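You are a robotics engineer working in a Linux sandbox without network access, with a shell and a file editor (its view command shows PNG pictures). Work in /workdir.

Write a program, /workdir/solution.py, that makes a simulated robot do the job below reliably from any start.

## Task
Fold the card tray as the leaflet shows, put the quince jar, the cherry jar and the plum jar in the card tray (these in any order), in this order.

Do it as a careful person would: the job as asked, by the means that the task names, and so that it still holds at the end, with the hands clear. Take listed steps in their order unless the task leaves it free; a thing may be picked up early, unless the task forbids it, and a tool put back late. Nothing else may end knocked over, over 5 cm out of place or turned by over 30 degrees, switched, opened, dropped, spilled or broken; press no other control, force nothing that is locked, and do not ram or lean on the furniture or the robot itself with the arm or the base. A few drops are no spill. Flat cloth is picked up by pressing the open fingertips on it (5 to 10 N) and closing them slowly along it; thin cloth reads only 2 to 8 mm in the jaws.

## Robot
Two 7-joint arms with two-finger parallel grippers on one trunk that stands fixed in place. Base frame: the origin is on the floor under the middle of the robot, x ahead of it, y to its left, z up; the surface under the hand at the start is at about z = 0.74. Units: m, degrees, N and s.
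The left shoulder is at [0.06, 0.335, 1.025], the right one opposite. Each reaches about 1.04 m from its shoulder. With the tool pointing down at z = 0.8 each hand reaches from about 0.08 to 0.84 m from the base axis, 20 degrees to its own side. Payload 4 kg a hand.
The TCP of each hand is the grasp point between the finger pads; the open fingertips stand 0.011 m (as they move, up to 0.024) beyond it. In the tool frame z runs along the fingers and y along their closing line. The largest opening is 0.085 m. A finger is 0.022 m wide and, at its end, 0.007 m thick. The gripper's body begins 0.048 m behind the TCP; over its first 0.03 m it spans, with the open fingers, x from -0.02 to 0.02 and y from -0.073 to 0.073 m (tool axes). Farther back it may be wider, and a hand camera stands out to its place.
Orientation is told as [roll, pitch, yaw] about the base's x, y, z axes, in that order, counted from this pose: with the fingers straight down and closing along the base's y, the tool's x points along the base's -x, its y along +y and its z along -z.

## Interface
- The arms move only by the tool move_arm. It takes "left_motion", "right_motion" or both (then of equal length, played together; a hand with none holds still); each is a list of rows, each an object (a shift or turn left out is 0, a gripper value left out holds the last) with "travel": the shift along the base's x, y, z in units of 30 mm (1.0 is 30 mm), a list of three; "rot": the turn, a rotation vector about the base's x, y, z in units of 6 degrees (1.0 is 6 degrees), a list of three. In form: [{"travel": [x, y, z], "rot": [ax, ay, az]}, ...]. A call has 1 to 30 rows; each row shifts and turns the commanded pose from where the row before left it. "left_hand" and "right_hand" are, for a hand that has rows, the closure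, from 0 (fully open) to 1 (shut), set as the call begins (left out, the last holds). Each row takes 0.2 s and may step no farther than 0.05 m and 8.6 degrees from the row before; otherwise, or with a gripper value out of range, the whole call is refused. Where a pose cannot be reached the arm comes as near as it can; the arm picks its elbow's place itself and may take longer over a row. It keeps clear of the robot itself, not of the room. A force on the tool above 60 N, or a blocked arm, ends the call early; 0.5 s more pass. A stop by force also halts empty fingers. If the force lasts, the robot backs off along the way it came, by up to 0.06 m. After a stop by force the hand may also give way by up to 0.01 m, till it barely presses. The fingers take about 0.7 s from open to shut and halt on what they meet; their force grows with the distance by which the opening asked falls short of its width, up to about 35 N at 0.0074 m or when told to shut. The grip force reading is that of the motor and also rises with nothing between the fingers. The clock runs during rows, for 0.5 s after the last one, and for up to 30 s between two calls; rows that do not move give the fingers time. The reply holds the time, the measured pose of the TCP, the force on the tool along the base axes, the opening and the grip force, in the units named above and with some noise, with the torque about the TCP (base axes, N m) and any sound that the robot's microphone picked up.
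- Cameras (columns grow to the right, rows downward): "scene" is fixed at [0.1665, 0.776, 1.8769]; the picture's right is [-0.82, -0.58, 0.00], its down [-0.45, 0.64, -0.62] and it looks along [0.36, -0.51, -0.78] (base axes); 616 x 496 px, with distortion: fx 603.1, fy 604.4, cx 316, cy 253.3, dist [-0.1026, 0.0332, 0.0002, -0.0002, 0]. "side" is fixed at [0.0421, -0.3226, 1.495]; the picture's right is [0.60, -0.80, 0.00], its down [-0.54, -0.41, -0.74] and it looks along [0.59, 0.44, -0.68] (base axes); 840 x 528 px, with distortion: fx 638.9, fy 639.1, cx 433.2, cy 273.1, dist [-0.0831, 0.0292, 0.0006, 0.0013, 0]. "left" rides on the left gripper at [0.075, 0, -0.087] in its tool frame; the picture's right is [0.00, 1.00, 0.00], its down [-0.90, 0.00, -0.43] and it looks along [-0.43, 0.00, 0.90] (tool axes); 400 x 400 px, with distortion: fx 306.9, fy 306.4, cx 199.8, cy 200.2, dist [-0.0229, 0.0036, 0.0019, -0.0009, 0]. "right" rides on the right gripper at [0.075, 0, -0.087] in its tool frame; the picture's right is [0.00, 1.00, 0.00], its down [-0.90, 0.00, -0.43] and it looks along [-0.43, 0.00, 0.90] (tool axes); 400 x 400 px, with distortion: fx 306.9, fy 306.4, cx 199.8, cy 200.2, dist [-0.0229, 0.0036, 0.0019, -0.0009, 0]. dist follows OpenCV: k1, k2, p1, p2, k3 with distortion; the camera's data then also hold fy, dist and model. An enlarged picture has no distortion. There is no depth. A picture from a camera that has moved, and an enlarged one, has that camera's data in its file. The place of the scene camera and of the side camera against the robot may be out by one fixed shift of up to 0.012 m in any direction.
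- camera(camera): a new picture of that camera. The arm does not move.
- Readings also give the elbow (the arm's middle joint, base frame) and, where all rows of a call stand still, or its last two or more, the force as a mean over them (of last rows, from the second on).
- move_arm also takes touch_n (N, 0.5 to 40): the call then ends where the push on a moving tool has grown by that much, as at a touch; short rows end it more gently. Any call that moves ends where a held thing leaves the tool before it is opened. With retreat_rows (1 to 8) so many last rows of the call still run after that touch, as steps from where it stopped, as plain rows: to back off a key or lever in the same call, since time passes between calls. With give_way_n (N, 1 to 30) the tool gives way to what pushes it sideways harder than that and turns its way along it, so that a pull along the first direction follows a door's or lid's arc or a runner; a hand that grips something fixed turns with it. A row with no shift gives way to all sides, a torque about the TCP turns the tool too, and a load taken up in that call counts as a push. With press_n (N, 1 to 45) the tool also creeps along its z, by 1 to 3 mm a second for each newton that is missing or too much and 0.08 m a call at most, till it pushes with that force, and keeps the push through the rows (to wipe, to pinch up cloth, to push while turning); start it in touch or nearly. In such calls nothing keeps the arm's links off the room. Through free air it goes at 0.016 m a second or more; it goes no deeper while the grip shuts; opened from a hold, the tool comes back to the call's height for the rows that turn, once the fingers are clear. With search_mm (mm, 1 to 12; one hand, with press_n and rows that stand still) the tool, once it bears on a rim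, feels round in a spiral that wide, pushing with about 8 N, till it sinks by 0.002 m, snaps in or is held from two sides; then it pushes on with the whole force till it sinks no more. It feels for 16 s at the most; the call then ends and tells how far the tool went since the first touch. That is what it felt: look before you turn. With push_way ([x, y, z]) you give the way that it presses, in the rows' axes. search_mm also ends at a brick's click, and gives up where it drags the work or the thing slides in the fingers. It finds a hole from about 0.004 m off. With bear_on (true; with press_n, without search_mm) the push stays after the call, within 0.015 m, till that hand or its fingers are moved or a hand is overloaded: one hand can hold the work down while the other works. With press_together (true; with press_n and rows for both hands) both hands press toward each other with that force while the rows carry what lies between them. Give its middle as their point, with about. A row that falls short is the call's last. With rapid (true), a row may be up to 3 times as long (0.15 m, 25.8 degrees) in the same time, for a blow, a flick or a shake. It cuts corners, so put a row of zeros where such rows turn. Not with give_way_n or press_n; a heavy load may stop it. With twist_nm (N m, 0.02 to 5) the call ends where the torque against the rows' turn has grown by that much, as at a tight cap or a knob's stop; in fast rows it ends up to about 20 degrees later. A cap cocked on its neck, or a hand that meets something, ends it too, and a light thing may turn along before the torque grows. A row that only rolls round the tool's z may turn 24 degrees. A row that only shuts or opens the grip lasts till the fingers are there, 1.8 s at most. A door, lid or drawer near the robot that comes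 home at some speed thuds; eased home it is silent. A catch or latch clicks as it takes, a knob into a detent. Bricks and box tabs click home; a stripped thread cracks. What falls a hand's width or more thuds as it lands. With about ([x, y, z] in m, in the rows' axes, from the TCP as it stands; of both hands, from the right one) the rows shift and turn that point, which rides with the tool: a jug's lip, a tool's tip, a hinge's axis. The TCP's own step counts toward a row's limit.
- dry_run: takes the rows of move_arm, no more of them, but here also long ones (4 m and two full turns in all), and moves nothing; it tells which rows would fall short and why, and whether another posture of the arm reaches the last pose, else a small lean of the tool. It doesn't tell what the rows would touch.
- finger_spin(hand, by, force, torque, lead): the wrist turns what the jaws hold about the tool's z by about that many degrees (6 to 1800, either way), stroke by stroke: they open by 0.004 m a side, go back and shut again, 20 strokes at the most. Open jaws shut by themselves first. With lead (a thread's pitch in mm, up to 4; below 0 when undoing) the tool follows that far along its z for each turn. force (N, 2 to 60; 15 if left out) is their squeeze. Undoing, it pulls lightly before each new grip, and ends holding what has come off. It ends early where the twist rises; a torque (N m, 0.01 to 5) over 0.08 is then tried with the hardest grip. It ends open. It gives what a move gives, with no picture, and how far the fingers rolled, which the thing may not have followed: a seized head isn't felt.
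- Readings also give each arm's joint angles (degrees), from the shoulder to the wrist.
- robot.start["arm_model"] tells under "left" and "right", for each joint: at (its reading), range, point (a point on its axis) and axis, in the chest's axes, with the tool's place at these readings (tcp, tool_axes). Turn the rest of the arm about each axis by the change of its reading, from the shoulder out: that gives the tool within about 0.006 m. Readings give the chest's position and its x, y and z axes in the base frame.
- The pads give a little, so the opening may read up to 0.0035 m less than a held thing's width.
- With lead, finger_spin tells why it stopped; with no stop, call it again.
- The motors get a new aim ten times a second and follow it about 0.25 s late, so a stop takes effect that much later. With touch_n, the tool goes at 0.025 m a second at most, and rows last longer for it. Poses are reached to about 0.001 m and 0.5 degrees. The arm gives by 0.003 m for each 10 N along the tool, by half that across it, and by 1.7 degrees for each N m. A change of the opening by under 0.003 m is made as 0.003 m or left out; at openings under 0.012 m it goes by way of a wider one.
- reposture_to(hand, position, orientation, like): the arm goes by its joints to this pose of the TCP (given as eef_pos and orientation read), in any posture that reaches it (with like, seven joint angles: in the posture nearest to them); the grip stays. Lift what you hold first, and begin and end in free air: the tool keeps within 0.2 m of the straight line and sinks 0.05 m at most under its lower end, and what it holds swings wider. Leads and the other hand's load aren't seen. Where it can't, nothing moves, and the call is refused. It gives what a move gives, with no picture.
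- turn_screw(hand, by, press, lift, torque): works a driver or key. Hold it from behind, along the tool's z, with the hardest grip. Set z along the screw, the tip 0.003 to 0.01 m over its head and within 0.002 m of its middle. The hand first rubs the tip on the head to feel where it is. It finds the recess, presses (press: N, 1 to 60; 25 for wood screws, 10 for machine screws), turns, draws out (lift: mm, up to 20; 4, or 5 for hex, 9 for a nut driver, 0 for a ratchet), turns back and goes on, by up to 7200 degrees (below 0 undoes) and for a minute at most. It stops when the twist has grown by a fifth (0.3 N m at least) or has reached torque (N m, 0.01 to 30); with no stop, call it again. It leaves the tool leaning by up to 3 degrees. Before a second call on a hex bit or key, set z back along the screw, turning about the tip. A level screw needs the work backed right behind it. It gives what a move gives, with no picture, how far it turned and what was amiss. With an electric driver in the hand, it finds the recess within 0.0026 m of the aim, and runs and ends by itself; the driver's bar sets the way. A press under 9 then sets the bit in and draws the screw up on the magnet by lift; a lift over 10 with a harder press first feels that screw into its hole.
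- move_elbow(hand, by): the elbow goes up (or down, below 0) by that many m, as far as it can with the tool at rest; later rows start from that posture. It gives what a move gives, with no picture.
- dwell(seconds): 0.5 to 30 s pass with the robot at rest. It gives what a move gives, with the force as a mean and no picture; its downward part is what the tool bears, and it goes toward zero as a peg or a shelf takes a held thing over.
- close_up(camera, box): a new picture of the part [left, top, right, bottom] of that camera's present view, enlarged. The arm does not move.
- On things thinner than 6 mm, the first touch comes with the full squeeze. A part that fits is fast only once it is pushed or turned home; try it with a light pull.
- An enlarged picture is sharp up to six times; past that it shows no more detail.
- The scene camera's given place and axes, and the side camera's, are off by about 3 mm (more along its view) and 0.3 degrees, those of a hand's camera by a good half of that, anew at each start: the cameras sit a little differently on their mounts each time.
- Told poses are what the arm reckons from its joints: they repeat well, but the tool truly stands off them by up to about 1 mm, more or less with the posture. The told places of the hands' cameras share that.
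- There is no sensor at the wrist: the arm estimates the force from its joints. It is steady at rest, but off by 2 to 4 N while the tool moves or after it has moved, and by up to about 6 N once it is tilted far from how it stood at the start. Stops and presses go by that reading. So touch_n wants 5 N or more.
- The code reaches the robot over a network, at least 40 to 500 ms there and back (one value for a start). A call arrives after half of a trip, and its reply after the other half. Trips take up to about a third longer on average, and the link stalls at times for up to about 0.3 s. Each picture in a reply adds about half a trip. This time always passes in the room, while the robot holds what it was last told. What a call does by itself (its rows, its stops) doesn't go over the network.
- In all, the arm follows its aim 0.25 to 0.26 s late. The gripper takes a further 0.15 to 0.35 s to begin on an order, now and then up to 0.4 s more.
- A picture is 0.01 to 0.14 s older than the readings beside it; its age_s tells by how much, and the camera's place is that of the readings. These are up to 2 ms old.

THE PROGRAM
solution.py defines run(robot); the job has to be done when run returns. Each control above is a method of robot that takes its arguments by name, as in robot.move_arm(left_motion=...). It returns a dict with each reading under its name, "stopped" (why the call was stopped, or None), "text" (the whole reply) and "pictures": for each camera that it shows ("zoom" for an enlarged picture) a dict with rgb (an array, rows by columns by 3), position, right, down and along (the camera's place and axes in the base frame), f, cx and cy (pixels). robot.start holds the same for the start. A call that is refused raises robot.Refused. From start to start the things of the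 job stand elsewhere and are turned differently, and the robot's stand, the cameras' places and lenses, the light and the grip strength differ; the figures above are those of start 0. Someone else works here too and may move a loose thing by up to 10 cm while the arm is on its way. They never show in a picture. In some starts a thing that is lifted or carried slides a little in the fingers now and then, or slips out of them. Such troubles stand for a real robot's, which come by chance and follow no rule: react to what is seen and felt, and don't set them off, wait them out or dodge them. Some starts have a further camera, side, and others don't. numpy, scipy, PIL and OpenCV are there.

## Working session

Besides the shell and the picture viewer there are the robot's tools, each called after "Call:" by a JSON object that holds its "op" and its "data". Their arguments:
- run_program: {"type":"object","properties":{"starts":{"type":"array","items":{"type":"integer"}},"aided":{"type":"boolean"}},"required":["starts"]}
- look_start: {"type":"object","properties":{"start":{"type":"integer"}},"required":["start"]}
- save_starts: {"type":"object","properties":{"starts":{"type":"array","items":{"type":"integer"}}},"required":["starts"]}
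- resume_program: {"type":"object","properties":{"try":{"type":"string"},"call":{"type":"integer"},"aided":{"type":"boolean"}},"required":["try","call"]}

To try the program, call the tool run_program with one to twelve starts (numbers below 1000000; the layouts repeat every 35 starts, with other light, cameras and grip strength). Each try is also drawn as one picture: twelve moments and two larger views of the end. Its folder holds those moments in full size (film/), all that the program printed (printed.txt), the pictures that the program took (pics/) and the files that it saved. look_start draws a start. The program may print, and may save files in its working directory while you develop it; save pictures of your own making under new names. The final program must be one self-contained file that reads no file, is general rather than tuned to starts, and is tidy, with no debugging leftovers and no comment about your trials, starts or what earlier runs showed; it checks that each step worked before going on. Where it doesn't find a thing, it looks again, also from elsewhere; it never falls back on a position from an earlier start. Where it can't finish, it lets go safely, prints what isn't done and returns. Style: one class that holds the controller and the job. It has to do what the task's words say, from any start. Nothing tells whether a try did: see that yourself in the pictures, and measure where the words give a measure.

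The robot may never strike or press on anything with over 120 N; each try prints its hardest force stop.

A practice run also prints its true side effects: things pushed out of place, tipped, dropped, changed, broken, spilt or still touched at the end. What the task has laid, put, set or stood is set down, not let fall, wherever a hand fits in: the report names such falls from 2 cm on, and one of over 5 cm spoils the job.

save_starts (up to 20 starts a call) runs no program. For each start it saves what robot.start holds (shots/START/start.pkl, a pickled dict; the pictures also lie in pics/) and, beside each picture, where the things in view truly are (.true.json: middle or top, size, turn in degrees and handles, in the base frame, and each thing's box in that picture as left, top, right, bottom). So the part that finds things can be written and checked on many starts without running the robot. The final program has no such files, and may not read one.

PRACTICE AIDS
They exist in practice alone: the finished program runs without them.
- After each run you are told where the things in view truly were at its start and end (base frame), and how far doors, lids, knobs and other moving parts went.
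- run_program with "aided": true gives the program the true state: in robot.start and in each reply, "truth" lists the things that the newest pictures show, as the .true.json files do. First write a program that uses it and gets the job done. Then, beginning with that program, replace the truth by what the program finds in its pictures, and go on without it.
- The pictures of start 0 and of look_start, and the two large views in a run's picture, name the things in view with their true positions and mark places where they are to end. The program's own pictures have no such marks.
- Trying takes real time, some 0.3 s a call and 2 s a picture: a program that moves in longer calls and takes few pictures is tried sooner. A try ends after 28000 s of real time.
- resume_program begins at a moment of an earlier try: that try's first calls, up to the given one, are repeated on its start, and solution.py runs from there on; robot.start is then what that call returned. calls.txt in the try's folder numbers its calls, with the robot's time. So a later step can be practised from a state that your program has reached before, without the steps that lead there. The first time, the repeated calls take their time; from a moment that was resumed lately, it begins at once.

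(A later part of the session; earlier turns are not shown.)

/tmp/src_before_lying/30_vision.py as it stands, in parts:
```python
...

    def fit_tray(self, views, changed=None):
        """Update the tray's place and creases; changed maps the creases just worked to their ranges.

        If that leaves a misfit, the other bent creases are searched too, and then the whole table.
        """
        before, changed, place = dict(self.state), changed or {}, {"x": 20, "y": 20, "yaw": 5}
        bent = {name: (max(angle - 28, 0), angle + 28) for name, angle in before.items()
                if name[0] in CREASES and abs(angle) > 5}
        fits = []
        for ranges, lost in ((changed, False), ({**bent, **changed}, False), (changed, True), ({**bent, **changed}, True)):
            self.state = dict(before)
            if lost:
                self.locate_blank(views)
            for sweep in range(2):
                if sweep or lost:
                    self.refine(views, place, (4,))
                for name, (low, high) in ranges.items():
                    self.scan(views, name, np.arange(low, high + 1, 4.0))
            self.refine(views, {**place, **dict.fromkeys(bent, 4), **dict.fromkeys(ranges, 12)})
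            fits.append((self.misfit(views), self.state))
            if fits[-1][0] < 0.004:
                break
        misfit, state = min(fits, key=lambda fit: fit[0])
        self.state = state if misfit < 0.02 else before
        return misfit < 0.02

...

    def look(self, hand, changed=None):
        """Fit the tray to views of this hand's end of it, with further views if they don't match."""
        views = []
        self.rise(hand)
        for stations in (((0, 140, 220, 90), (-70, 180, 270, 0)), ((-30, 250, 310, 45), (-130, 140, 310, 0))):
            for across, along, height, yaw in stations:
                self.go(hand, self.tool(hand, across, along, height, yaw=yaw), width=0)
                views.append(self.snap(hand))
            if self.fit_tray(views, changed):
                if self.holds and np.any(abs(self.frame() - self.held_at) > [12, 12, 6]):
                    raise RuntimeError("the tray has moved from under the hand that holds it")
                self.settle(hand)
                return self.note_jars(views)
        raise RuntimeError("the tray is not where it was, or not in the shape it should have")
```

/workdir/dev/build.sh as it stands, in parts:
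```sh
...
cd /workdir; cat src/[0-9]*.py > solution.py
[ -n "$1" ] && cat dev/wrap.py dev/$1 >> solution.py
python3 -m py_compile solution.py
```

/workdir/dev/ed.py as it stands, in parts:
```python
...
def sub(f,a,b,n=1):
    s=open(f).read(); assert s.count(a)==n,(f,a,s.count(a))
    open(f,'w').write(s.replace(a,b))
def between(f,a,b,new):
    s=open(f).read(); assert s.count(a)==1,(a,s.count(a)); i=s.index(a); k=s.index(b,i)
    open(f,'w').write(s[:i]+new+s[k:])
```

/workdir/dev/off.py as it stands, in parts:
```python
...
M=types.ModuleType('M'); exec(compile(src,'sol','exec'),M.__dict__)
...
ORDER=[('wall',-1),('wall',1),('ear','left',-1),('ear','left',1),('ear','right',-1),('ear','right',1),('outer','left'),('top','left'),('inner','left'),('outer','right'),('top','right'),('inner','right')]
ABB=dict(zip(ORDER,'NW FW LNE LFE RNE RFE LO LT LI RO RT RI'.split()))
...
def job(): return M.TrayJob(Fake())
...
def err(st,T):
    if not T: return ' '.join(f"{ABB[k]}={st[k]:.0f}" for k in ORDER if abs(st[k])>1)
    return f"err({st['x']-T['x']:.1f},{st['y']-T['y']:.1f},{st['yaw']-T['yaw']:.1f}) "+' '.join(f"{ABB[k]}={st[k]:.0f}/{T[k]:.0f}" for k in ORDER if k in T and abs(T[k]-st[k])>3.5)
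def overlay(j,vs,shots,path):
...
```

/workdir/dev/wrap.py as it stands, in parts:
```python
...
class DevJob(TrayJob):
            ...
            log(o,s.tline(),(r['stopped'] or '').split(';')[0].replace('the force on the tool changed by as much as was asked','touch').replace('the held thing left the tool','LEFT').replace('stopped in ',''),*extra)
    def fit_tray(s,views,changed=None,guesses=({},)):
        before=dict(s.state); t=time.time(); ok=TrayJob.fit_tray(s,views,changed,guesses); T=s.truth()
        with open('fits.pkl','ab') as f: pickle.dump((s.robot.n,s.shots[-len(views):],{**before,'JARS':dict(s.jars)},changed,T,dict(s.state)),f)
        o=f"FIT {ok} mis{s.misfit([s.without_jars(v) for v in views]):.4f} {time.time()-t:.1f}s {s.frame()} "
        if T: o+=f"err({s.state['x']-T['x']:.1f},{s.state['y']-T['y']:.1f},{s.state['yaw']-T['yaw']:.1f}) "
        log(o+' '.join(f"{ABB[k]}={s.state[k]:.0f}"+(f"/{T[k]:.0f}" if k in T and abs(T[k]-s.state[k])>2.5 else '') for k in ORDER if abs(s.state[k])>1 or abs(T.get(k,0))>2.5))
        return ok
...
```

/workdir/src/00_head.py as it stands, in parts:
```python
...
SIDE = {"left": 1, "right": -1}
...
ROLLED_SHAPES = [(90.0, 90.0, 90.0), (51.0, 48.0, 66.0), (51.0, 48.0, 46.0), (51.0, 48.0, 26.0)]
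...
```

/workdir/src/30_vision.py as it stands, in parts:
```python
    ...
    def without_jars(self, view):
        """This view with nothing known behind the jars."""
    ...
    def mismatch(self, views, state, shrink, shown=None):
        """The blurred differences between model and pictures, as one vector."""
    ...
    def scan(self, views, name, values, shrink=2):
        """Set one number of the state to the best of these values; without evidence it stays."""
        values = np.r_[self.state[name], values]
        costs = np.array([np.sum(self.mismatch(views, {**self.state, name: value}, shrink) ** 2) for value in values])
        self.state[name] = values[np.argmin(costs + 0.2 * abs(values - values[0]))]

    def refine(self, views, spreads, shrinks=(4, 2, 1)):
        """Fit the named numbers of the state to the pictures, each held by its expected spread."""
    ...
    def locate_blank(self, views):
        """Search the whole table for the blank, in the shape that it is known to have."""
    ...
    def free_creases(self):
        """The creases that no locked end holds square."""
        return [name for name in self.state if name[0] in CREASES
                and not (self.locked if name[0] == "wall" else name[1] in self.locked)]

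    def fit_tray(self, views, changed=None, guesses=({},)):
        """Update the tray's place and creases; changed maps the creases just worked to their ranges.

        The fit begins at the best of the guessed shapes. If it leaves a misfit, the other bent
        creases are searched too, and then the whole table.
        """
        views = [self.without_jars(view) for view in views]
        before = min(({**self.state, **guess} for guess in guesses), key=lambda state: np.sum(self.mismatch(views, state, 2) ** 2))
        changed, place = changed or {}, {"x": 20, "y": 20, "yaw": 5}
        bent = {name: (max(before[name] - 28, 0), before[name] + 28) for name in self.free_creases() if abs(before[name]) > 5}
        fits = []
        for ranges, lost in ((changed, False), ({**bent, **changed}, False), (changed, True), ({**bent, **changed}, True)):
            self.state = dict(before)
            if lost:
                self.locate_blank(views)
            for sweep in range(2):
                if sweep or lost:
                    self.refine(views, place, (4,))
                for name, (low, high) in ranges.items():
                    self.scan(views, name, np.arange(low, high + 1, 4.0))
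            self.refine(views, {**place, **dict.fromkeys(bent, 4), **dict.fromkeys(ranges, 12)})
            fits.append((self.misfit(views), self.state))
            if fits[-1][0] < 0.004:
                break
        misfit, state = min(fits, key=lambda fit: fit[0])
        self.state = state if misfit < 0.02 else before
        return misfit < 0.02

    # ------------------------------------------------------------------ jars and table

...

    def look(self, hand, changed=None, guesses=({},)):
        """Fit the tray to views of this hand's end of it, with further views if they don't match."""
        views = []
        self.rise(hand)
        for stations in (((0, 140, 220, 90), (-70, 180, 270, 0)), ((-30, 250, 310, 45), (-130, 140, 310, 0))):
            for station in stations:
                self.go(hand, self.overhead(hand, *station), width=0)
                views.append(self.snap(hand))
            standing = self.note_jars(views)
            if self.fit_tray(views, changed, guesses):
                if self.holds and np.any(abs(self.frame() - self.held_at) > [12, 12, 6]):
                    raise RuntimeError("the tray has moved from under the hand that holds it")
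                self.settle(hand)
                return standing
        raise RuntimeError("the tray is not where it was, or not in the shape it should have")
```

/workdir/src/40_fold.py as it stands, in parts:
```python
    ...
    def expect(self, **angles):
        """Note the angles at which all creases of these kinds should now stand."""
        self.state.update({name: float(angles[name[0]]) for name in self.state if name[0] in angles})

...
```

```bash
cd /workdir; ./rw | sed -E 's/ RO=[^|]*/ /' | grep -vE "\] (look|rise|leave_ears)|draw_walls_in R\([-0-9]*,-(100|99|101|13)" | sed -E 's/LT=47 LI=6[56]//' | cut -c1-130
```

```text
/workdir/runs/076_start49/
FIT True mis0.0051 6.8s [518.1 73.7 1.7] err(1.1,1.7,-0.3) NW=77 FW=78 LNE=89/77 LFE=89/77 LO=51  
[251] draw_walls_in R(-1,-121.4,64.6) F(0,-1,6) w86 NW=77 FW=77 LO=50? LT=46 LI=64 |-1,-2,1 a0 
[252] draw_walls_in R(-2,-122.2,62.4) F(0,-0,8) w76 NW=83 FW=83 LO=50? LT=46 LI=64 |-1,-2,1 a0 
[253] draw_walls_in R(-1,-122.5,60.3) F(-0,-1,8) w68 NW=87 FW=88 LO=50? LT=46 LI=64 |-1,-2,1 a0 
[254] draw_walls_in R(-1,-122.5,58.8) F(-1,-2,8) w59 NW=90 FW=91 LO=50? LT=46 LI=64 |-1,-2,1 a0 
[255] draw_walls_in R(-1,-122.2,55.6) F(0,1,14) w76 NW=91 FW=92 LO=50? LT=46 LI=64 |-1,-2,2 a0 
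FIT True mis0.0017 0.7s [515.1 79.9 2.6] err(1.1,8.9,0.6) NW=87 FW=94 LNE=91/85 LFE=87 LO=55/43 LT=53/46 LI=59/64 
W 62 65.3 [ 3. 1.3 12.7] NW=88 FW=92 LO=43? LT=46 LI=64 |-1,-9,2 a-1
FIT True mis0.0039 0.7s [513.7 73.1 1.6] err(0.7,2.1,-0.4) NW=76 FW=78 LNE=91/74 LFE=87/75 LO=55/43 LT=53/46 LI=59/64 
[269] draw_walls_in R(0,-121.9,64.4) F(-0,-1,7) w86 NW=78 FW=77 LO=43? LT=46 LI=64 |-1,-2,1 a0 
[270] draw_walls_in R(-0,-122.3,62.8) F(-1,1,8) w76 NW=82 FW=82 LO=43? LT=46 LI=64 |-1,-2,1 a0 
[271] draw_walls_in R(-0,-122.4,60.5) F(-1,0,8) w68 NW=87 FW=87 LO=43? LT=46 LI=64 |-1,-2,1 a0 
[272] draw_walls_in R(-1,-122.5,58.4) F(-1,1,8) w59 NW=90 FW=92 LO=43? LT=46 LI=64 |-1,-2,1 a0 
[273] draw_walls_in R(0,-122.3,57.0) F(-1,-0,21) w60 NW=92 FW=92 LO=43? LT=46 LI=64 |-1,-2,1 a0 
FIT True mis0.0037 2.4s [513.8 78.8 2.4] err(0.8,7.8,0.4) NW=91 FW=93 RNE=87 RFE=87/91 LO=51/42 LT=55/46 LI=48/64 
W 58 60.5 [-1.5 -0.2 21.1] NW=92 FW=92 LO=42? LT=46 LI=64 |-1,-8,1 a-0
FIT True mis0.0040 0.7s [513.3 73.3 1.6] err(0.3,2.3,-0.4) NW=76 FW=78 LNE=87/74 LFE=87/75 LO=51/42 LT=55/46 LI=48/64 
[287] draw_walls_in R(0,-121.5,64.7) F(-0,-1,6) w86 NW=77 FW=77 LO=42? LT=46 LI=64 |-0,-2,1 a0 
[288] draw_walls_in R(-0,-122.2,62.7) F(-0,0,9) w74 NW=83 FW=83 LO=42? LT=46 LI=64 |-0,-2,1 a0 
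[289] draw_walls_in R(0,-122.3,60.7) F(-0,-1,9) w66 NW=87 FW=88 LO=42? LT=46 LI=64 |-0,-2,1 a0 
[290] draw_walls_in R(2,-121.6,59.3) F(2,1,9) w54 NW=90 FW=90 LO=42? LT=46 LI=64 |-0,-2,2 a0 
[291] draw_walls_in R(3,-121.4,57.9) F(3,0,18) w58 NW=82 FW=91 LO=42? LT=46 LI=64 |-0,-2,2 a0 
FIT True mis0.0071 4.9s [514.6 83. 2.8] err(2.6,12.0,0.8) NW=81 FW=94/91 LNE=81/78 LFE=87 RNE=87/82 RFE=87 LO=56/40 LT=61/46 LI=52
W 55 57.3 [ 4.1 0.9 17.6] NW=83 FW=91 LO=40? LT=46 LI=64 |-3,-12,2 a-1
FIT True mis0.0038 0.7s [511.3 72.8 1.3] err(0.3,1.8,0.3) NW=77 FW=77 LNE=81/74 LFE=87/75 LO=56/40 LT=61/46 LI=52/64 
[305] draw_walls_in R(-1,-121.7,64.6) F(-1,-1,7) w86 NW=78 FW=78 LO=40? LT=46 LI=64 |-0,-2,1 a-0 
[306] draw_walls_in R(-1,-122.9,61.8) F(0,0,9) w74 NW=84 FW=85 LO=40? LT=46 LI=64 |-0,-2,1 a-0 
[307] draw_walls_in R(-2,-123.0,59.2) F(1,0,8) w63 NW=89 FW=90 LO=40? LT=46 LI=64 |-0,-2,1 a-0 
[308] draw_walls_in R(-0,-123.0,58.1) F(1,-0,10) w52 NW=92 FW=92 LO=40? LT=46 LI=64 |-0,-2,1 a-0 
[309] draw_walls_in R(-1,-122.9,57.9) F(0,-0,21) w54 NW=92 FW=92 LO=40? LT=46 LI=64 |-0,-2,1 a-0 
FIT True mis0.0018 1.9s [512.4 75.8 2. ] err(1.4,4.8,1.0) NW=91 FW=94 RNE=87 RFE=87/90 LO=46/40 LT=58/46 LI=49/64 
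W 52 53.6 [ 0.1 -0.1 20.9] NW=92 FW=92 LO=40? LT=46 LI=64 |-1,-5,1 a-1
FIT True mis0.0028 0.6s [511.5 72.9 1.2] err(0.5,1.9,0.2) NW=77 FW=77 LNE=87/74 LFE=87/75 LO=46/40 LT=58/46 LI=49/64 
[323] draw_walls_in R(-1,-121.2,64.2) F(-0,0,7) w86 NW=78 FW=78 LO=40? LT=46 LI=64 |-0,-2,1 a-0 
[324] draw_walls_in R(0,-122.6,62.3) F(-0,0,9) w77 NW=83 FW=83 LO=40? LT=46 LI=64 |-0,-2,1 a-0 
[325] draw_walls_in R(0,-122.7,60.2) F(-1,0,9) w68 NW=87 FW=88 LO=40? LT=46 LI=64 |-0,-2,1 a-0 
[326] draw_walls_in R(0,-122.7,57.8) F(-1,-0,9) w58 NW=92 FW=92 LO=40? LT=46 LI=64 |-0,-2,1 a-0 
[327] draw_walls_in R(0,-122.6,56.5) F(0,0,19) w62 NW=92 FW=92 LO=40? LT=46 LI=64 |-0,-2,1 a-0 
FIT True mis0.0037 0.7s [512.7 76.3 2.1] err(1.7,5.3,1.1) NW=91 FW=94 RNE=87/90 RFE=87/90 LO=47/40 LT=59/46 LI=46/64 
W 58 60.5 [ 0.2 0.3 20. ] NW=92 FW=92 LO=40? LT=46 LI=64 |-2,-5,1 a-1
[332] roll_end L(0,181.1,109.2) F(-0,0,1) w54 NW=92? FW=92 LO=39.6 LT=46.4 LI=64.2 |-2,-5,1 a-1 
[333] roll_end L(-0,97.8,47.1) F(-1,4,3) w55 NW=92? FW=92 LO=84.4 LT=43.8 LI=77.4 |-2,-5,1 a-1 
[334] roll_end L(0,98.3,30.6) F(-1,1,3) w50 NW=92? FW=92 LO=85.8 LT=47.1 LI=88.6 |-2,-5,1 a-1 
[335] roll_end L(0,101.8,23.4) F(1,-1,1) w44 NW=92? FW=92 LO=86.9 LT=46.4 LI=98.7 |-2,-5,1 a-1 
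[336] roll_end L(0,104.7,17.8) F(-1,-2,2) w39 NW=92? FW=92 LO=88.1 LT=44.1 LI=108.3 |-2,-5,1 a-1 
[337] roll_end L(0,111.9,14.9) F(0,-3,-1) w30 NW=92? FW=92 LO=89.6 LT=47.2 LI=117.6 |-2,-5,2 a-1 
[338] roll_end L(-0,115.2,15.5) F(-0,-1,-1) w24 NW=92? FW=91 LO=90.1 LT=50.3 LI=120.6 |-2,-5,2 a-1 
[339] roll_end L(-0,116.9,15.4) F(0,-2,-2) w20 NW=92? FW=91 LO=90.4 LT=52.9 LI=122.7 |-2,-5,2 a-1 
[340] roll_end L(-0,117.2,16.2) F(0,-4,-2) w16 NW=92? FW=91 LO=90.5 LT=55.4 LI=122.7 |-2,-5,3 a-1 
[341] roll_end L(0,118.0,16.4) F(-2,-6,-1) w12 NW=92? FW=91 LO=90.5 LT=57.8 LI=121.6 |-2,-3,3 a-1 t1 
[342] roll_end L(0,117.7,16.8) F(-1,-7,-1) w10 NW=92? FW=91 LO=90.4 LT=59.5 LI=120.1 |-2,-2,3 a-1 t1 
[343] roll_end L(2,118.2,6.1) F(-2,-6,10) w11 NW=92? FW=91 LO=90.4 LT=61.1 LI=118.5 |-2,-2,1 a-1 
[344] roll_end L(0,121.0,9.6) F(-1,-3,-3) w15 NW=92? FW=91 LO=90.4 LT=61.4 LI=118.2 |-3,-1,4 a-0 t1 
[345] roll_end L(1,118.6,9.1) F(-0,-0,-1) w26 NW=92? FW=91 LO=89.9 LT=61.5 LI=110.4 |-3,-1,3 a-0 t1 
[346] roll_end L(1,111.6,12.5) F(-1,1,-0) w50 NW=92? FW=91 LO=89.2 LT=61.5 LI=100.4 |-3,-1,3 a-0 t1 
[347] roll_end L(0,107.0,16.0) F(-0,1,0) w66 NW=92? FW=91 LO=88.9 LT=61.5 LI=97.4 |-3,-1,3 a-1 t1 
[348] roll_end L(0,102.1,22.4) F(-1,3,-1) w82 NW=92? FW=92 LO=88.7 LT=61.5 LI=94.9 |-3,-1,3 a-1 t1 
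[349] roll_end L(-0,102.4,150.0) F(0,0,-2) w82 NW=92? FW=92 LO=88.4 LT=61.3 LI=90.7 |-3,-1,2 a-1 
FIT True mis0.0015 0.6s [512. 72.4 1.9] err(2.0,-1.6,0.9) NW=90 FW=93 LO=87 LT=89/57 LI=90/83 
```

```bash
cd /workdir; ls -t dev | head -30; for f in dev/refit*.py; do echo == $f; cat $f; done 2>/dev/null | head -60; ls runs/*/fits.pkl | wc -l; nproc
```

```text
t49d.py
t49.py
t49c.py
t49b.py
wrap.py
replay.py
reach.py
off.py
drops.py
t1.py
ed.py
r1.py
resume.py
ly.py
ly2.py
topple.py
refit.py
res.sh
full.py
build.sh
colstat.py
collect.py
plan_view.py
e30.py
lib.py
e29.py
e28.py
e27.py
e26.py
e25.py
== dev/refit.py
from off import *
for run in sys.argv[1:]:
  j=job()
  for name,n,shots,before,changed,T,after in fits(run):
    j.jars=before.pop('JARS',{}); j.state=dict(before); vs=views(j,shots); t=time.time(); ok=j.fit_tray(vs,changed)
    print(name,n,ok,f'{j.misfit(vs):.4f} {time.time()-t:.1f}s',err(j.state,T))
41
2
```

```bash
cd /workdir; cat dev/off.py; grep -h -A0 "^FIT" runs/064_start1[0-3]/log.txt runs/064_start[89]/log.txt | grep -E "NW=(8[4-9]|9)" | sed -E 's/FIT True //; s/\[.*\] //; s/NW=90 FW=90 //; s/[LR][NF]E=90 //g' | cut -c1-150 | head -60
```

```text
"""offline helpers: replay fits"""
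import sys,glob,pickle,types,time,numpy as np
src=''.join(open(f).read() for f in sorted(glob.glob('/workdir/src/[0-9]*.py')))
M=types.ModuleType('M'); exec(compile(src,'sol','exec'),M.__dict__)
np.set_printoptions(precision=1,suppress=True,linewidth=220)
ORDER=[('wall',-1),('wall',1),('ear','left',-1),('ear','left',1),('ear','right',-1),('ear','right',1),('outer','left'),('top','left'),('inner','left'),('outer','right'),('top','right'),('inner','right')]
ABB=dict(zip(ORDER,'NW FW LNE LFE RNE RFE LO LT LI RO RT RI'.split()))
START=pickle.load(open('/workdir/shots/0/start.pkl','rb'))
class Fake:
    start=START
    def camera(s,camera): return {'pictures':{camera:s.p},'text':''}
def job(): return M.TrayJob(Fake())
def views(j,shots):
    o=[]
    for h,p in shots: j.robot.p=p; o.append(j.snap(h))
    return o
def load(path):
    f=open(path,'rb'); o=[]
    while True:
        try: o.append(pickle.load(f))
        except EOFError: return o
def fits(run): return [(d.split('/')[-2],)+r for d in sorted(glob.glob(f'/workdir/runs/{run}*/')) if glob.glob(d+'fits.pkl') for r in load(d+'fits.pkl')]
def err(st,T):
    if not T: return ' '.join(f"{ABB[k]}={st[k]:.0f}" for k in ORDER if abs(st[k])>1)
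    return f"err({st['x']-T['x']:.1f},{st['y']-T['y']:.1f},{st['yaw']-T['yaw']:.1f}) "+' '.join(f"{ABB[k]}={st[k]:.0f}/{T[k]:.0f}" for k in ORDER if k in T and abs(T[k]-st[k])>3.5)
def overlay(j,vs,shots,path):
    import cv2
    ims=[]
    for v,(h,p) in zip(vs,shots):
        d=j.draw(v,j.state,j.visible_strips(v,j.state),1)
        a=np.dstack([v['card']*v['known'],d*v['known'],0.4*(1-v['known'])])*255
        ims.append(np.vstack([np.asarray(p['rgb']),a.astype(np.uint8)]))
    cv2.imwrite(path,np.hstack(ims)[...,::-1])
mis0.0032 1.8s err(0.5,1.0,0.3) NW=91 FW=93 LNE=91 LFE=91/88 RNE=87 RFE=87 LO=41 LI=27/24 RO=50 RI=25
mis0.0030 0.8s err(0.4,0.6,0.5) NW=91 FW=93 LNE=89 LFE=89 RNE=87 RFE=87 LO=51 LT=49 LI=23 RO=50 RI=25
mis0.0000 0.3s err(0.1,-0.9,0.4) NW=90 FW=92 LNE=89 LFE=89 RNE=87 RFE=87 LO=89 LT=90/79 LI=90/100 RO=50/46 RI=25
mis0.0032 0.2s err(-0.7,1.0,0.6) RNE=86 RFE=87 LO=90 LT=90 LI=90 RO=47 RI=24
mis0.0036 1.5s err(-0.5,0.9,0.4) RNE=86 RFE=86 LO=90 LT=90 LI=90 RO=52 RT=44/50 RI=29/26
mis0.0000 0.3s err(-0.6,2.9,0.6) RNE=87 RFE=86/90 LO=90 LT=90/94 LI=90/86 RO=88 RT=91/79 RI=91/101
mis0.0000 0.1s err(-0.6,1.0,0.6) LO=90 LT=90/94 LI=90/86 RO=90 RT=90/94 RI=90/86
mis0.0000 0.2s err(-0.6,0.0,0.5) LO=90 LT=90/94 LI=90/86 RO=90 RT=90/94 RI=90/86
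mis0.0000 0.1s err(-0.7,0.9,0.6) LO=90 LT=90/94 LI=90/86 RO=90 RT=90/94 RI=90/86
mis0.0042 3.9s err(2.8,0.5,0.4) NW=91 FW=93 LNE=88 LFE=88 RNE=87 RFE=87 LO=40 LT=0/3 LI=25 RO=49 RI=25
mis0.0031 0.7s err(1.4,0.3,0.2) NW=91 FW=93 LNE=87 LFE=89 RNE=87 RFE=87 LO=51 LT=52 LI=22 RO=49 RI=25
mis0.0000 0.4s err(1.8,-1.3,0.4) NW=90 FW=92 LNE=87 LFE=89 RNE=87 RFE=87 LO=88 LT=89/76 LI=90/103 RO=49/44 RI=25
mis0.0033 0.2s err(1.6,0.3,0.1) RNE=87 RFE=88 LO=90 LT=90 LI=90 RO=46 RI=23/26
mis0.0040 3.3s err(1.4,1.1,0.1) RNE=87 RFE=87 LO=90 LT=90 LI=90 RO=52 RT=48/50 RI=29
mis0.0000 0.4s err(2.1,2.5,0.1) RNE=87/90 RFE=87 LO=90 LT=90/95 LI=90/85 RO=88 RT=90/81 RI=89/98
mis0.0000 0.1s err(2.5,0.3,0.0) LO=90 LT=90/94 LI=90/85 RO=90 RT=90/94 RI=90/85
mis0.0003 0.1s err(1.8,-0.1,0.4) LO=90 LT=90/94 LI=90/85 RO=90 RT=90/94 RI=90/85
mis0.0000 0.1s err(2.2,0.3,0.0) LO=90 LT=90/94 LI=90/85 RO=90 RT=90/94 RI=90/85
mis0.0027 1.9s err(2.8,0.3,0.3) NW=91 FW=93 LFE=91 RNE=87 RFE=87 LO=41 LI=25 RO=51/46 RI=23
mis0.0034 0.7s err(2.2,-0.2,0.1) NW=91 FW=93 LNE=89 RNE=87 RFE=87 LO=52 LT=47 LI=25 RO=51/46 RI=23
mis0.0000 0.4s err(1.7,-2.0,-0.3) NW=90 FW=92 LNE=88 RNE=87 RFE=87 LO=89 LT=89/71 LI=90/108 RO=51/46 RI=23
mis0.0030 0.2s err(0.7,1.7,-0.5) RNE=86 RFE=87 LO=90 LT=90 LI=90 RO=47 RI=23
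mis0.0044 3.7s err(0.7,1.7,-0.6) RNE=86 RFE=86 LO=90 LT=90 LI=90 RO=51 RT=39/48 RI=33/25
mis0.0000 0.4s err(0.6,3.6,-0.4) RNE=86/90 RFE=85/90 LO=90 LT=90/95 LI=90/85 RO=88 RT=90/80 RI=89/99
mis0.0000 0.1s err(0.5,1.2,-0.4) LO=90 LT=90/94 LI=90/86 RO=90 RT=90/95 RI=90/86
mis0.0000 0.1s err(0.8,-0.8,-0.0) LO=90 LT=90/94 LI=90/86 RO=90 RT=90/95 RI=90/86
mis0.0000 0.1s err(0.6,1.5,-0.4) LO=90 LT=90/94 LI=90/86 RO=90 RT=90/95 RI=90/86
mis0.0031 0.7s err(2.8,0.6,0.2) NW=89 FW=93 LNE=87 LFE=88 RNE=87 RFE=87 LO=40 LI=28 RO=51/42 RT=0/3 RI=24
mis0.0020 0.8s err(1.9,1.2,0.1) NW=90 FW=93 LNE=88 LFE=89 RNE=87 RFE=87 LO=53 LT=50 LI=23/26 RO=51/42 RT=0/3 RI=24
mis0.0000 0.7s err(2.6,-1.9,-0.0) NW=89 FW=93 LNE=88 LFE=89 RNE=87 RFE=87 LO=88 LT=89/80 LI=89/99 RO=51/42 RT=0/3 RI=24
mis0.0036 0.2s err(1.8,0.4,-0.2) RNE=86 RFE=86 LO=90 LT=90/95 LI=90/86 RO=43 RT=0/3 RI=24
mis0.0053 4.0s err(1.6,-0.1,-0.3) RNE=87 RFE=87 LO=90 LT=90/95 LI=90/85 RO=53 RT=38/49 RI=33/24
mis0.0000 0.3s err(2.1,2.9,-0.2) RNE=87 RFE=87/90 LO=90 LT=90/95 LI=90/85 RO=87/90 RT=90/81 RI=90/98
mis0.0002 0.1s err(1.0,0.1,-0.1) LO=90 LT=90/94 LI=90/86 RO=90 RT=90/95 RI=90/85
mis0.0003 0.1s err(0.7,0.3,0.0) LO=90 LT=90/94 LI=90/86 RO=90 RT=90/95 RI=90/85
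mis0.0003 0.2s err(1.2,-0.0,-0.0) LO=90 LT=90/94 LI=90/86 RO=90 RT=90/95 RI=90/85
mis0.0021 0.3s err(2.0,0.7,0.3) NW=9/13 FW=15/20
mis0.0024 0.1s err(2.3,0.7,0.3) NW=9/13 FW=14/20
mis0.0043 5.4s err(1.2,-0.4,0.5) NW=86 FW=93 LNE=83 LFE=89 RNE=87/82 RFE=87 LO=40 LI=30/24 RO=49/38 RI=26
mis0.0092 5.1s err(1.8,-0.7,0.7) NW=87 FW=94 LNE=84 RNE=87/82 RFE=87 LO=49 LT=56/52 LI=21/24 RO=49/35 RI=26
mis0.0036 0.8s err(1.6,-1.7,0.3) NW=88 FW=93 LNE=86/90 RNE=87/82 RFE=87 LO=90 LT=87/77 LI=91/102 RO=49/28 RI=26
mis0.0074 2.9s err(0.0,-0.5,0.9) RNE=83 RFE=87 LO=90 LT=90/95 LI=90/86 RO=38/33 RI=22
mis0.0071 4.0s err(0.4,-0.7,0.5) RNE=84 RFE=87 LO=90 LT=90/95 LI=90/85 RO=52 RT=38/48 RI=33/26
mis0.0016 0.3s err(0.6,1.3,0.8) RNE=86/90 RFE=85/90 LO=90 LT=90/95 LI=90/85 RO=88 RT=91/79 RI=91/100
mis0.0000 0.2s err(1.1,-0.9,0.6) LO=90 LT=90/94 LI=90/85 RO=90 RT=90/93 RI=90/86
mis0.0000 0.2s err(0.5,-0.9,0.5) LO=90 LT=90/94 LI=90/85 RO=90 RT=90/93 RI=90/86
mis0.0000 0.1s err(1.2,-0.9,0.6) LO=90 LT=90/94 LI=90/85 RO=90 RT=90/93 RI=90/86
mis0.0036 0.7s err(1.7,-0.6,0.8) NW=88 FW=90 LNE=85 LFE=85 RNE=87 RFE=87/84 LO=40 LI=26 RO=50/38 RI=24
mis0.0033 0.7s err(1.7,-0.8,0.8) NW=89 FW=90 LNE=86 LFE=85 RNE=87 RFE=87 LO=50 LT=51 LI=26 RO=50/38 RI=24
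mis0.0046 4.6s err(2.4,0.4,-0.3) NW=88 FW=90 LNE=88 LFE=84/90 RNE=87 RFE=87/84 LO=91 LT=92/82 LI=91/98 RO=50/37 RI=24
mis0.0040 2.4s err(1.6,-0.6,-0.6) RNE=85 RFE=84 LO=90 LT=90 LI=90 RO=38 RI=24
mis0.0044 3.6s err(1.6,-0.5,-0.5) RNE=86 RFE=85 LO=90 LT=90 LI=90 RO=51 RT=50/47 RI=23/27
mis0.0011 0.4s err(1.4,1.9,0.2) RNE=85/90 RFE=86/90 LO=90 LT=90 LI=90 RO=88 RT=94/79 RI=94/100
mis0.0000 0.1s err(0.6,-0.4,0.4) LO=90 LT=90 LI=90 RO=90 RT=90 RI=90/87
mis0.0000 0.1s err(0.7,-0.4,0.6) LO=90 LT=90 LI=90 RO=90 RT=90 RI=90/87
mis0.0000 0.1s err(0.4,-0.2,0.4) LO=90 LT=90 LI=90 RO=90 RT=90 RI=90/87
```

```bash
cd /workdir; python3 - <<'E'
import sys; sys.path.insert(0,'dev')
from ed import *
between(V,"    def fit_tray(self, views, changed=None, guesses=({},)):","    # ------------------------------------------------------------------ jars and table",'''    def likely_shapes(self):
        """The noted state, and the same with each bent but unlocked flap shut or sprung open."""
        shapes = [self.state]
        for hand in set(SIDE) - self.locked:
            if self.state["top", hand] + self.state["inner", hand] > 60:
                shapes += [{**self.state, ("outer", hand): outer, ("top", hand): top, ("inner", hand): inner}
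                           for outer, top, inner in ROLLED_SHAPES]
        return shapes

    def fit_tray(self, views, changed=None):
        """Update the tray's place and creases; changed maps the creases just worked to their ranges.

        If the fit leaves a misfit, the other bent creases are searched too, and then the whole table.
        """
        views = [self.without_jars(view) for view in views]
        before = min(self.likely_shapes(), key=lambda state: np.sum(self.mismatch(views, state, 2) ** 2))
        bent = {name: (max(before[name] - 28, 0), before[name] + 28) for name in self.free_creases() if abs(before[name]) > 5}
        changed, fits = changed or {}, []
        for ranges, lost in ((changed, False), ({**bent, **changed}, False), (changed, True), ({**bent, **changed}, True)):
            self.state = dict(before)
            slack = HELD if self.holds and not lost else 20
            place = {"x": slack, "y": slack, "yaw": slack / 4}
            if lost:
                self.locate_blank(views)
            for sweep in range(2):
                if sweep or lost:
                    self.refine(views, place, (4,))
                for name, (low, high) in ranges.items():
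                    self.scan(views, name, np.arange(low, high + 1, 4.0))
            self.refine(views, {**place, **dict.fromkeys(bent, 4), **dict.fromkeys(ranges, 12)})
            fits.append((self.misfit(views), self.state))
            if fits[-1][0] < 0.004:
                break
        misfit, state = min(fits, key=lambda fit: fit[0])
        self.state = state if misfit < 0.02 else before
        return misfit < 0.02

''')
sub(V,"def look(self, hand, changed=None, guesses=({},)):","def look(self, hand, changed=None):")
sub(V,"self.fit_tray(views, changed, guesses)","self.fit_tray(views, changed)")
s=open('dev/wrap.py').read().replace("changed=None,guesses=({},))","changed=None)").replace("views,changed,guesses)","views,changed)"); open('dev/wrap.py','w').write(s)
E
sed -n 1,40p dev/ed.py; grep -n "jars and table" src/30_vision.py
cat > dev/e31.py <<'E'
from off import *
F=fits('076')
for held in (20,1.5,0.7):
  for extra in (0,1):
    M.HELD=held; j=job(); print('held',held,'extra',extra)
    for i,(name,n,shots,before,changed,T,after) in enumerate(F):
        jars=before.get('JARS',{})
        if i==0: j.jars=jars; j.state={k:v for k,v in before.items() if k!='JARS'}
        hand=shots[0][0]
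        j.holds={'right':1} if hand=='left' else {}
        ch=dict(changed)
        if hand=='left' and i<10:
            j.expect(wall=89,ear=87)
            if extra: ch[('outer','left')]=(20,80)
        vs=views(j,shots); t=time.time(); ok=j.fit_tray(vs,ch)
        if hand=='left': print(' ',n,hand,ok,f'{j.misfit(vs):.4f} {time.time()-t:.1f}s',err(j.state,T))
E
cd dev; python3 e31.py
```

```text
H,A,V,F,J,B=['/workdir/src/'+n for n in ('00_head.py','20_arms.py','30_vision.py','40_fold.py','50_jars.py','60_job.py')]
def sub(f,a,b,n=1):
    s=open(f).read(); assert s.count(a)==n,(f,a,s.count(a))
    open(f,'w').write(s.replace(a,b))
def between(f,a,b,new):
    s=open(f).read(); assert s.count(a)==1,(a,s.count(a)); i=s.index(a); k=s.index(b,i)
    open(f,'w').write(s[:i]+new+s[k:])
258:    # ------------------------------------------------------------------ jars and table
held 20 extra 0
  259 left True 0.0017 0.6s err(1.1,8.9,0.6) LNE=91/85 LO=55/43 LT=53/46 LI=59/64
  277 left True 0.0027 2.5s err(1.1,3.9,0.4) RFE=87/91 LO=47/42 LI=61/64
  295 left True 0.0055 4.8s err(2.5,5.6,0.7) LNE=100/78 RNE=87/82 LO=48/40 LT=54/46 LI=60/64 RO=46/30
  313 left True 0.0012 2.5s err(1.6,2.6,1.0) LO=44/40 LT=52/46 LI=57/64
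  331 left True 0.0032 0.6s err(1.7,3.3,1.1) LO=45/40 LT=53/46 LI=55/64
  354 left True 0.0000 0.5s err(2.1,-1.5,0.9) LT=90/57 LI=90/83
held 20 extra 1
  259 left True 0.0016 0.9s err(1.0,8.3,0.6) LNE=94/85 LO=54/43 LT=52/46 LI=61/64
  277 left True 0.0035 2.6s err(1.0,5.6,0.4) RFE=87/91 LO=49/42 LT=50/46 LI=54/64
  295 left True 0.0054 5.2s err(2.6,4.5,0.8) LNE=91/78 RNE=87/82 LO=46/40 LT=51/46 LI=56/64 RO=46/30
  313 left True 0.0019 0.6s err(1.4,3.9,1.0) LO=45/40 LT=53/46 LI=55/64
  331 left True 0.0032 0.6s err(1.5,3.0,1.1) LO=44/40 LT=53/46 LI=54/64
  354 left True 0.0000 0.6s err(2.0,-1.6,0.9) LT=89/57 LI=90/83
held 1.5 extra 0
  259 left True 0.0016 0.7s err(1.0,8.0,0.6) LNE=90/85 LO=54/43 LT=54/46 LI=59/64
  277 left True 0.0024 2.4s err(1.0,3.3,0.4) RFE=87/91 LO=46/42 LI=60/64
  295 left True 0.0058 5.0s err(2.5,7.0,0.8) LNE=92/78 RNE=87/82 LO=50/40 LT=51/46 RO=46/30
  313 left True 0.0018 2.4s err(1.2,3.7,0.9) LO=45/40 LT=52/46 LI=56/64
  331 left True 0.0032 0.7s err(1.5,3.2,1.0) LO=44/40 LT=54/46 LI=54/64
  354 left True 0.0000 0.7s err(2.0,-1.6,0.9) LT=88/57 LI=90/83
held 1.5 extra 1
  259 left True 0.0015 0.8s err(1.0,8.1,0.6) LO=54/43 LT=53/46 LI=60/64
  277 left True 0.0035 2.6s err(0.9,5.2,0.4) RFE=87/91 LO=49/42 LI=55/64
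  295 left True 0.0037 2.3s err(1.9,4.0,0.4) LNE=94/78 RNE=87/82 LO=46/40 LT=56/46 LI=54/64 RO=46/30
  313 left True 0.0020 0.6s err(1.1,4.3,0.9) LO=46/40 LT=56/46 LI=52/64
  331 left True 0.0032 0.7s err(1.3,3.4,0.9) LO=45/40 LT=52/46 LI=55/64
  354 left True 0.0000 0.5s err(2.1,-1.4,0.9) LT=91/57 LI=90/83
held 0.7 extra 0
  259 left True 0.0025 0.7s err(1.2,5.3,0.5) LNE=91/85 LO=51/43
  277 left True 0.0026 2.6s err(0.7,4.2,0.2) RFE=87/91 LO=47/42 LI=58/64
  295 left True 0.0053 4.8s err(1.6,5.3,0.2) LNE=95/78 RNE=87/82 LO=48/40 LT=55/46 LI=59/64 RO=46/30
  313 left True 0.0017 2.4s err(0.9,4.0,0.8) LO=46/40 LI=58/64
  331 left True 0.0032 0.5s err(0.6,4.2,0.6) LO=46/40 LT=51/46 LI=55/64
  354 left True 0.0000 0.9s err(2.0,-1.1,0.9) LFE=85/90 LT=87/57 LI=89/83
held 0.7 extra 1
  259 left True 0.0021 0.7s err(1.2,5.3,0.5) LNE=91/85 LO=51/43
  277 left True 0.0061 5.2s err(1.1,9.8,0.4) RFE=87/91 LO=55/42 LT=53/46
  295 left True 0.0051 4.8s err(1.7,4.2,0.2) LNE=95/78 RNE=87/82 LO=46/40 LT=51/46 RO=46/30
  313 left True 0.0018 2.2s err(0.8,3.1,0.7) LO=45/40
  331 left True 0.0032 0.6s err(1.0,2.8,0.7) LO=44/40 LI=59/64
  354 left True 0.0000 0.8s err(2.0,-1.5,0.9) LT=89/57 LI=90/83
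```

```bash
cd /workdir/dev; cat > e32.py <<'E'
from off import *
import cv2
F=fits('076'); M.HELD=20
name,n,shots,before,changed,T,after=F[1]
j=job(); j.jars=before['JARS']; j.state=dict(after); vs=views(j,shots)
overlay(j,vs,shots,'/tmp/a.png'); print(j.misfit(vs),np.sum(j.mismatch(vs,j.state,1)**2))
j.state.update({k:T[k] for k in j.state if k in T}); overlay(j,vs,shots,'/tmp/b.png'); print(j.misfit(vs),np.sum(j.mismatch(vs,j.state,1)**2),{ABB[k]:T[k] for k in ORDER},T['x'],T['y'],T['yaw'])
a=cv2.imread('/tmp/a.png'); b=cv2.imread('/tmp/b.png'); cv2.imwrite('/tmp/c.png',cv2.resize(np.vstack([a,b[400:]]),None,fx=1.2,fy=1.2))
E
python3 e32.py
```

```text
0.0016775700981093162 571.9379
0.001266758781582581 544.33154 {'NW': 88.4, 'FW': 92.0, 'LNE': 84.9, 'LFE': 88.4, 'RNE': 85.2, 'RFE': 89.1, 'LO': 43.4, 'LT': 46.5, 'LI': 64.3, 'RO': 44.9, 'RT': 1.3, 'RI': 26.3} 514.0 71.0 2.0
```

View /tmp/c.png

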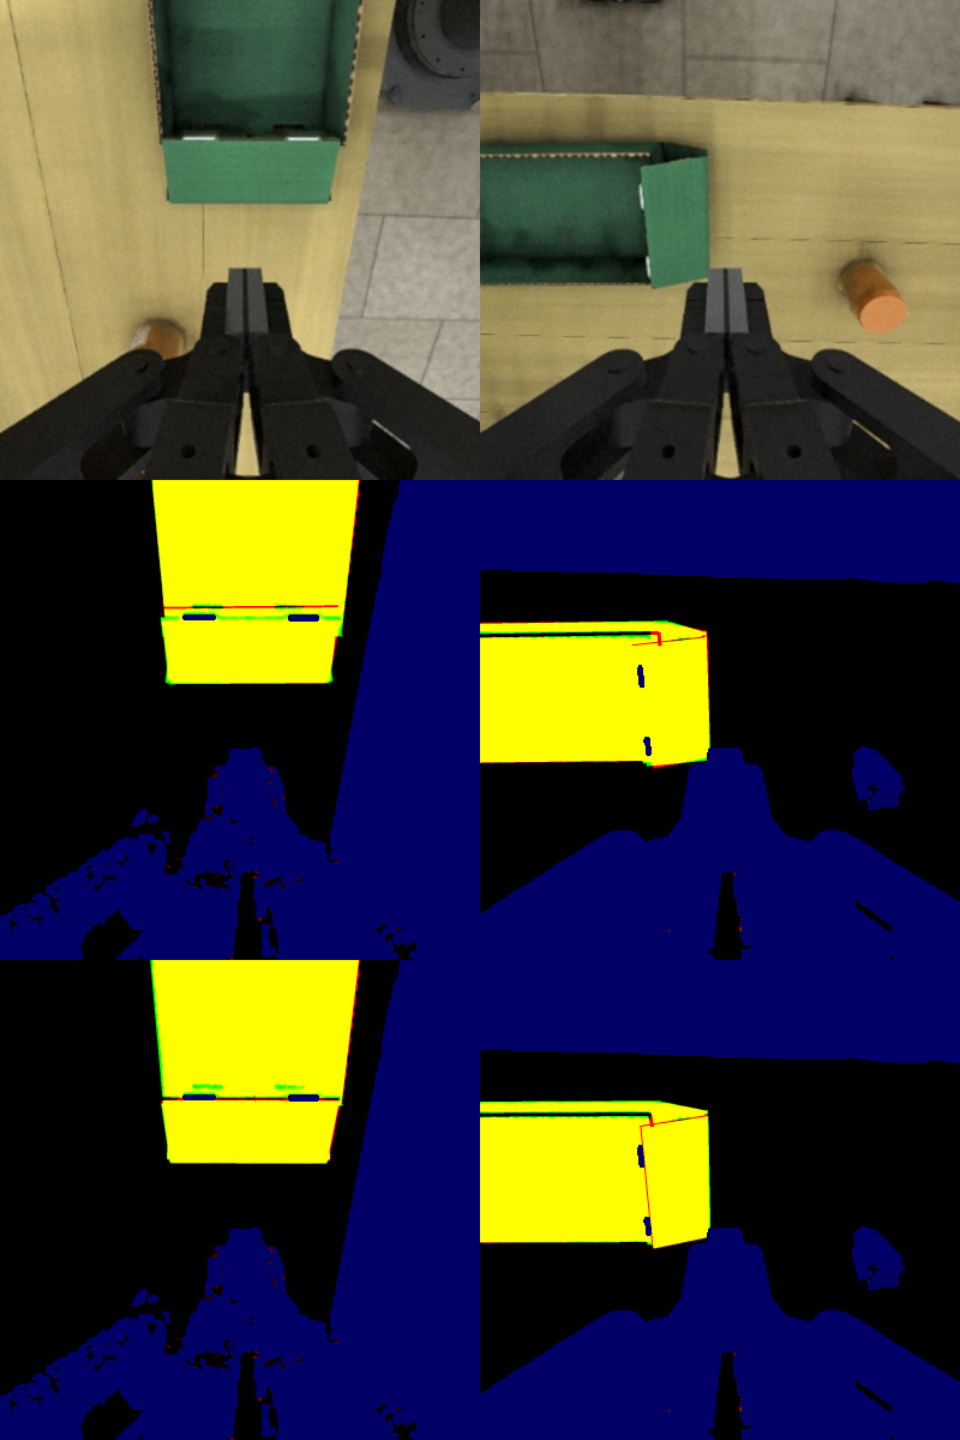

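```bash
cd /workdir/dev; sed -i 's/for held in (20,1.5,0.7)/for held in (0.4,0.25)/; s/for extra in (0,1)/for extra in (1,)/' e31.py; python3 e31.py
cat > e33.py <<'E'
from off import *
for held in (20,0.3):
  M.HELD=held; E=[]
  for run in ('064_start8','064_start11','064_start13'):
    j=job(); out=[]
    for name,n,shots,before,changed,T,after in fits(run):
        if not changed or len(shots)>4 or before['wall',1]<60 or before['outer','left']>80: continue
        j.jars=before.pop('JARS',{}); j.state=dict(before); j.holds={'x':1}; vs=views(j,shots); ok=j.fit_tray(vs,changed)
        e=(j.state['x']-T['x'],j.state['y']-T['y'],j.state['yaw']-T['yaw']); E.append(e); out.append(f"{e[1]:.1f}/{before['y']-T['y']:.1f}"+('' if ok else '!'))
    print(held,run,*out)
  print(np.mean(E,0),np.std(E,0))
E
python3 e33.py
```

```text
held 0.4 extra 1
  259 left True 0.0016 0.8s err(1.3,4.6,0.4) LO=50/43 LT=50/46
  277 left True 0.0062 5.2s err(1.2,9.2,0.4) RFE=87/91 LO=54/42 LT=56/46 LI=59/64
  295 left True 0.0049 4.6s err(1.6,3.2,0.0) LNE=92/78 RNE=87/82 LO=45/40 RO=46/30
  313 left True 0.0017 0.8s err(0.9,3.5,0.8) LO=46/40 LI=59/64
  331 left True 0.0032 0.6s err(0.9,2.4,0.6) LO=44/40 LI=59/64
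  354 left True 0.0000 0.8s err(1.9,-1.3,0.8) LT=89/57 LI=89/83
held 0.25 extra 1
  259 left True 0.0028 0.8s err(1.5,4.6,0.3) LNE=89/85 LO=50/43 LT=50/46
  277 left True 0.0062 5.0s err(1.3,9.3,0.5) RFE=87/91 LO=54/42 LT=55/46
  295 left True 0.0060 5.0s err(1.5,3.5,-0.1) LNE=95/78 RNE=87/82 LO=46/40 LT=51/46 RO=46/30
  313 left True 0.0012 2.2s err(0.6,2.5,0.6) LO=44/40 LT=54/46 LI=56/64
  331 left True 0.0032 0.7s err(0.7,2.4,0.5) LO=44/40 LT=53/46 LI=56/64
  354 left True 0.0000 0.6s err(1.8,-1.2,0.6) LT=88/57 LI=89/83
20 064_start8 -0.5/0.7 -0.7/-0.5 -1.0/-1.4 -0.7/-1.0 -1.2/-0.7 -0.8/-1.2 -0.4/1.3 0.6/-0.4 -0.4/-0.3 0.3/0.6
20 064_start11 2.0/2.2 1.2/2.0 1.1/0.8 0.4/0.1 1.3/0.4 0.9/1.0 0.9/0.9 0.5/1.0 1.0/0.5
20 064_start13 0.3/0.9 -0.6/0.3 -0.5/-1.0 -0.7/-1.5 -0.5/-0.7 0.1/0.0 0.1/0.1 0.6/-0.7 1.8/1.6
[1.9 0.2 0.1] [0.9 0.9 0.4]
0.3 064_start8 -0.2/0.7 -0.6/-0.5 -1.0/-1.4 -0.8/-1.0 -1.1/-0.7 -0.9/-1.2 0.1/1.3 -0.1/-0.4 -0.2/-0.3 0.6/0.6
0.3 064_start11 2.1/2.2 1.5/2.0 1.1/0.8 0.4/0.1 1.3/0.4 1.1/1.0 0.9/0.9 1.7/1.0 1.1/0.5
0.3 064_start13 0.5/0.9 0.4/0.3 -0.6/-1.0 -1.0/-1.5 -0.5/-0.7 0.4/0.0 -0.2/0.1 0.2/-0.7 2.0/1.6
[1.7 0.3 0. ] [0.6 0.9 0.4]
```

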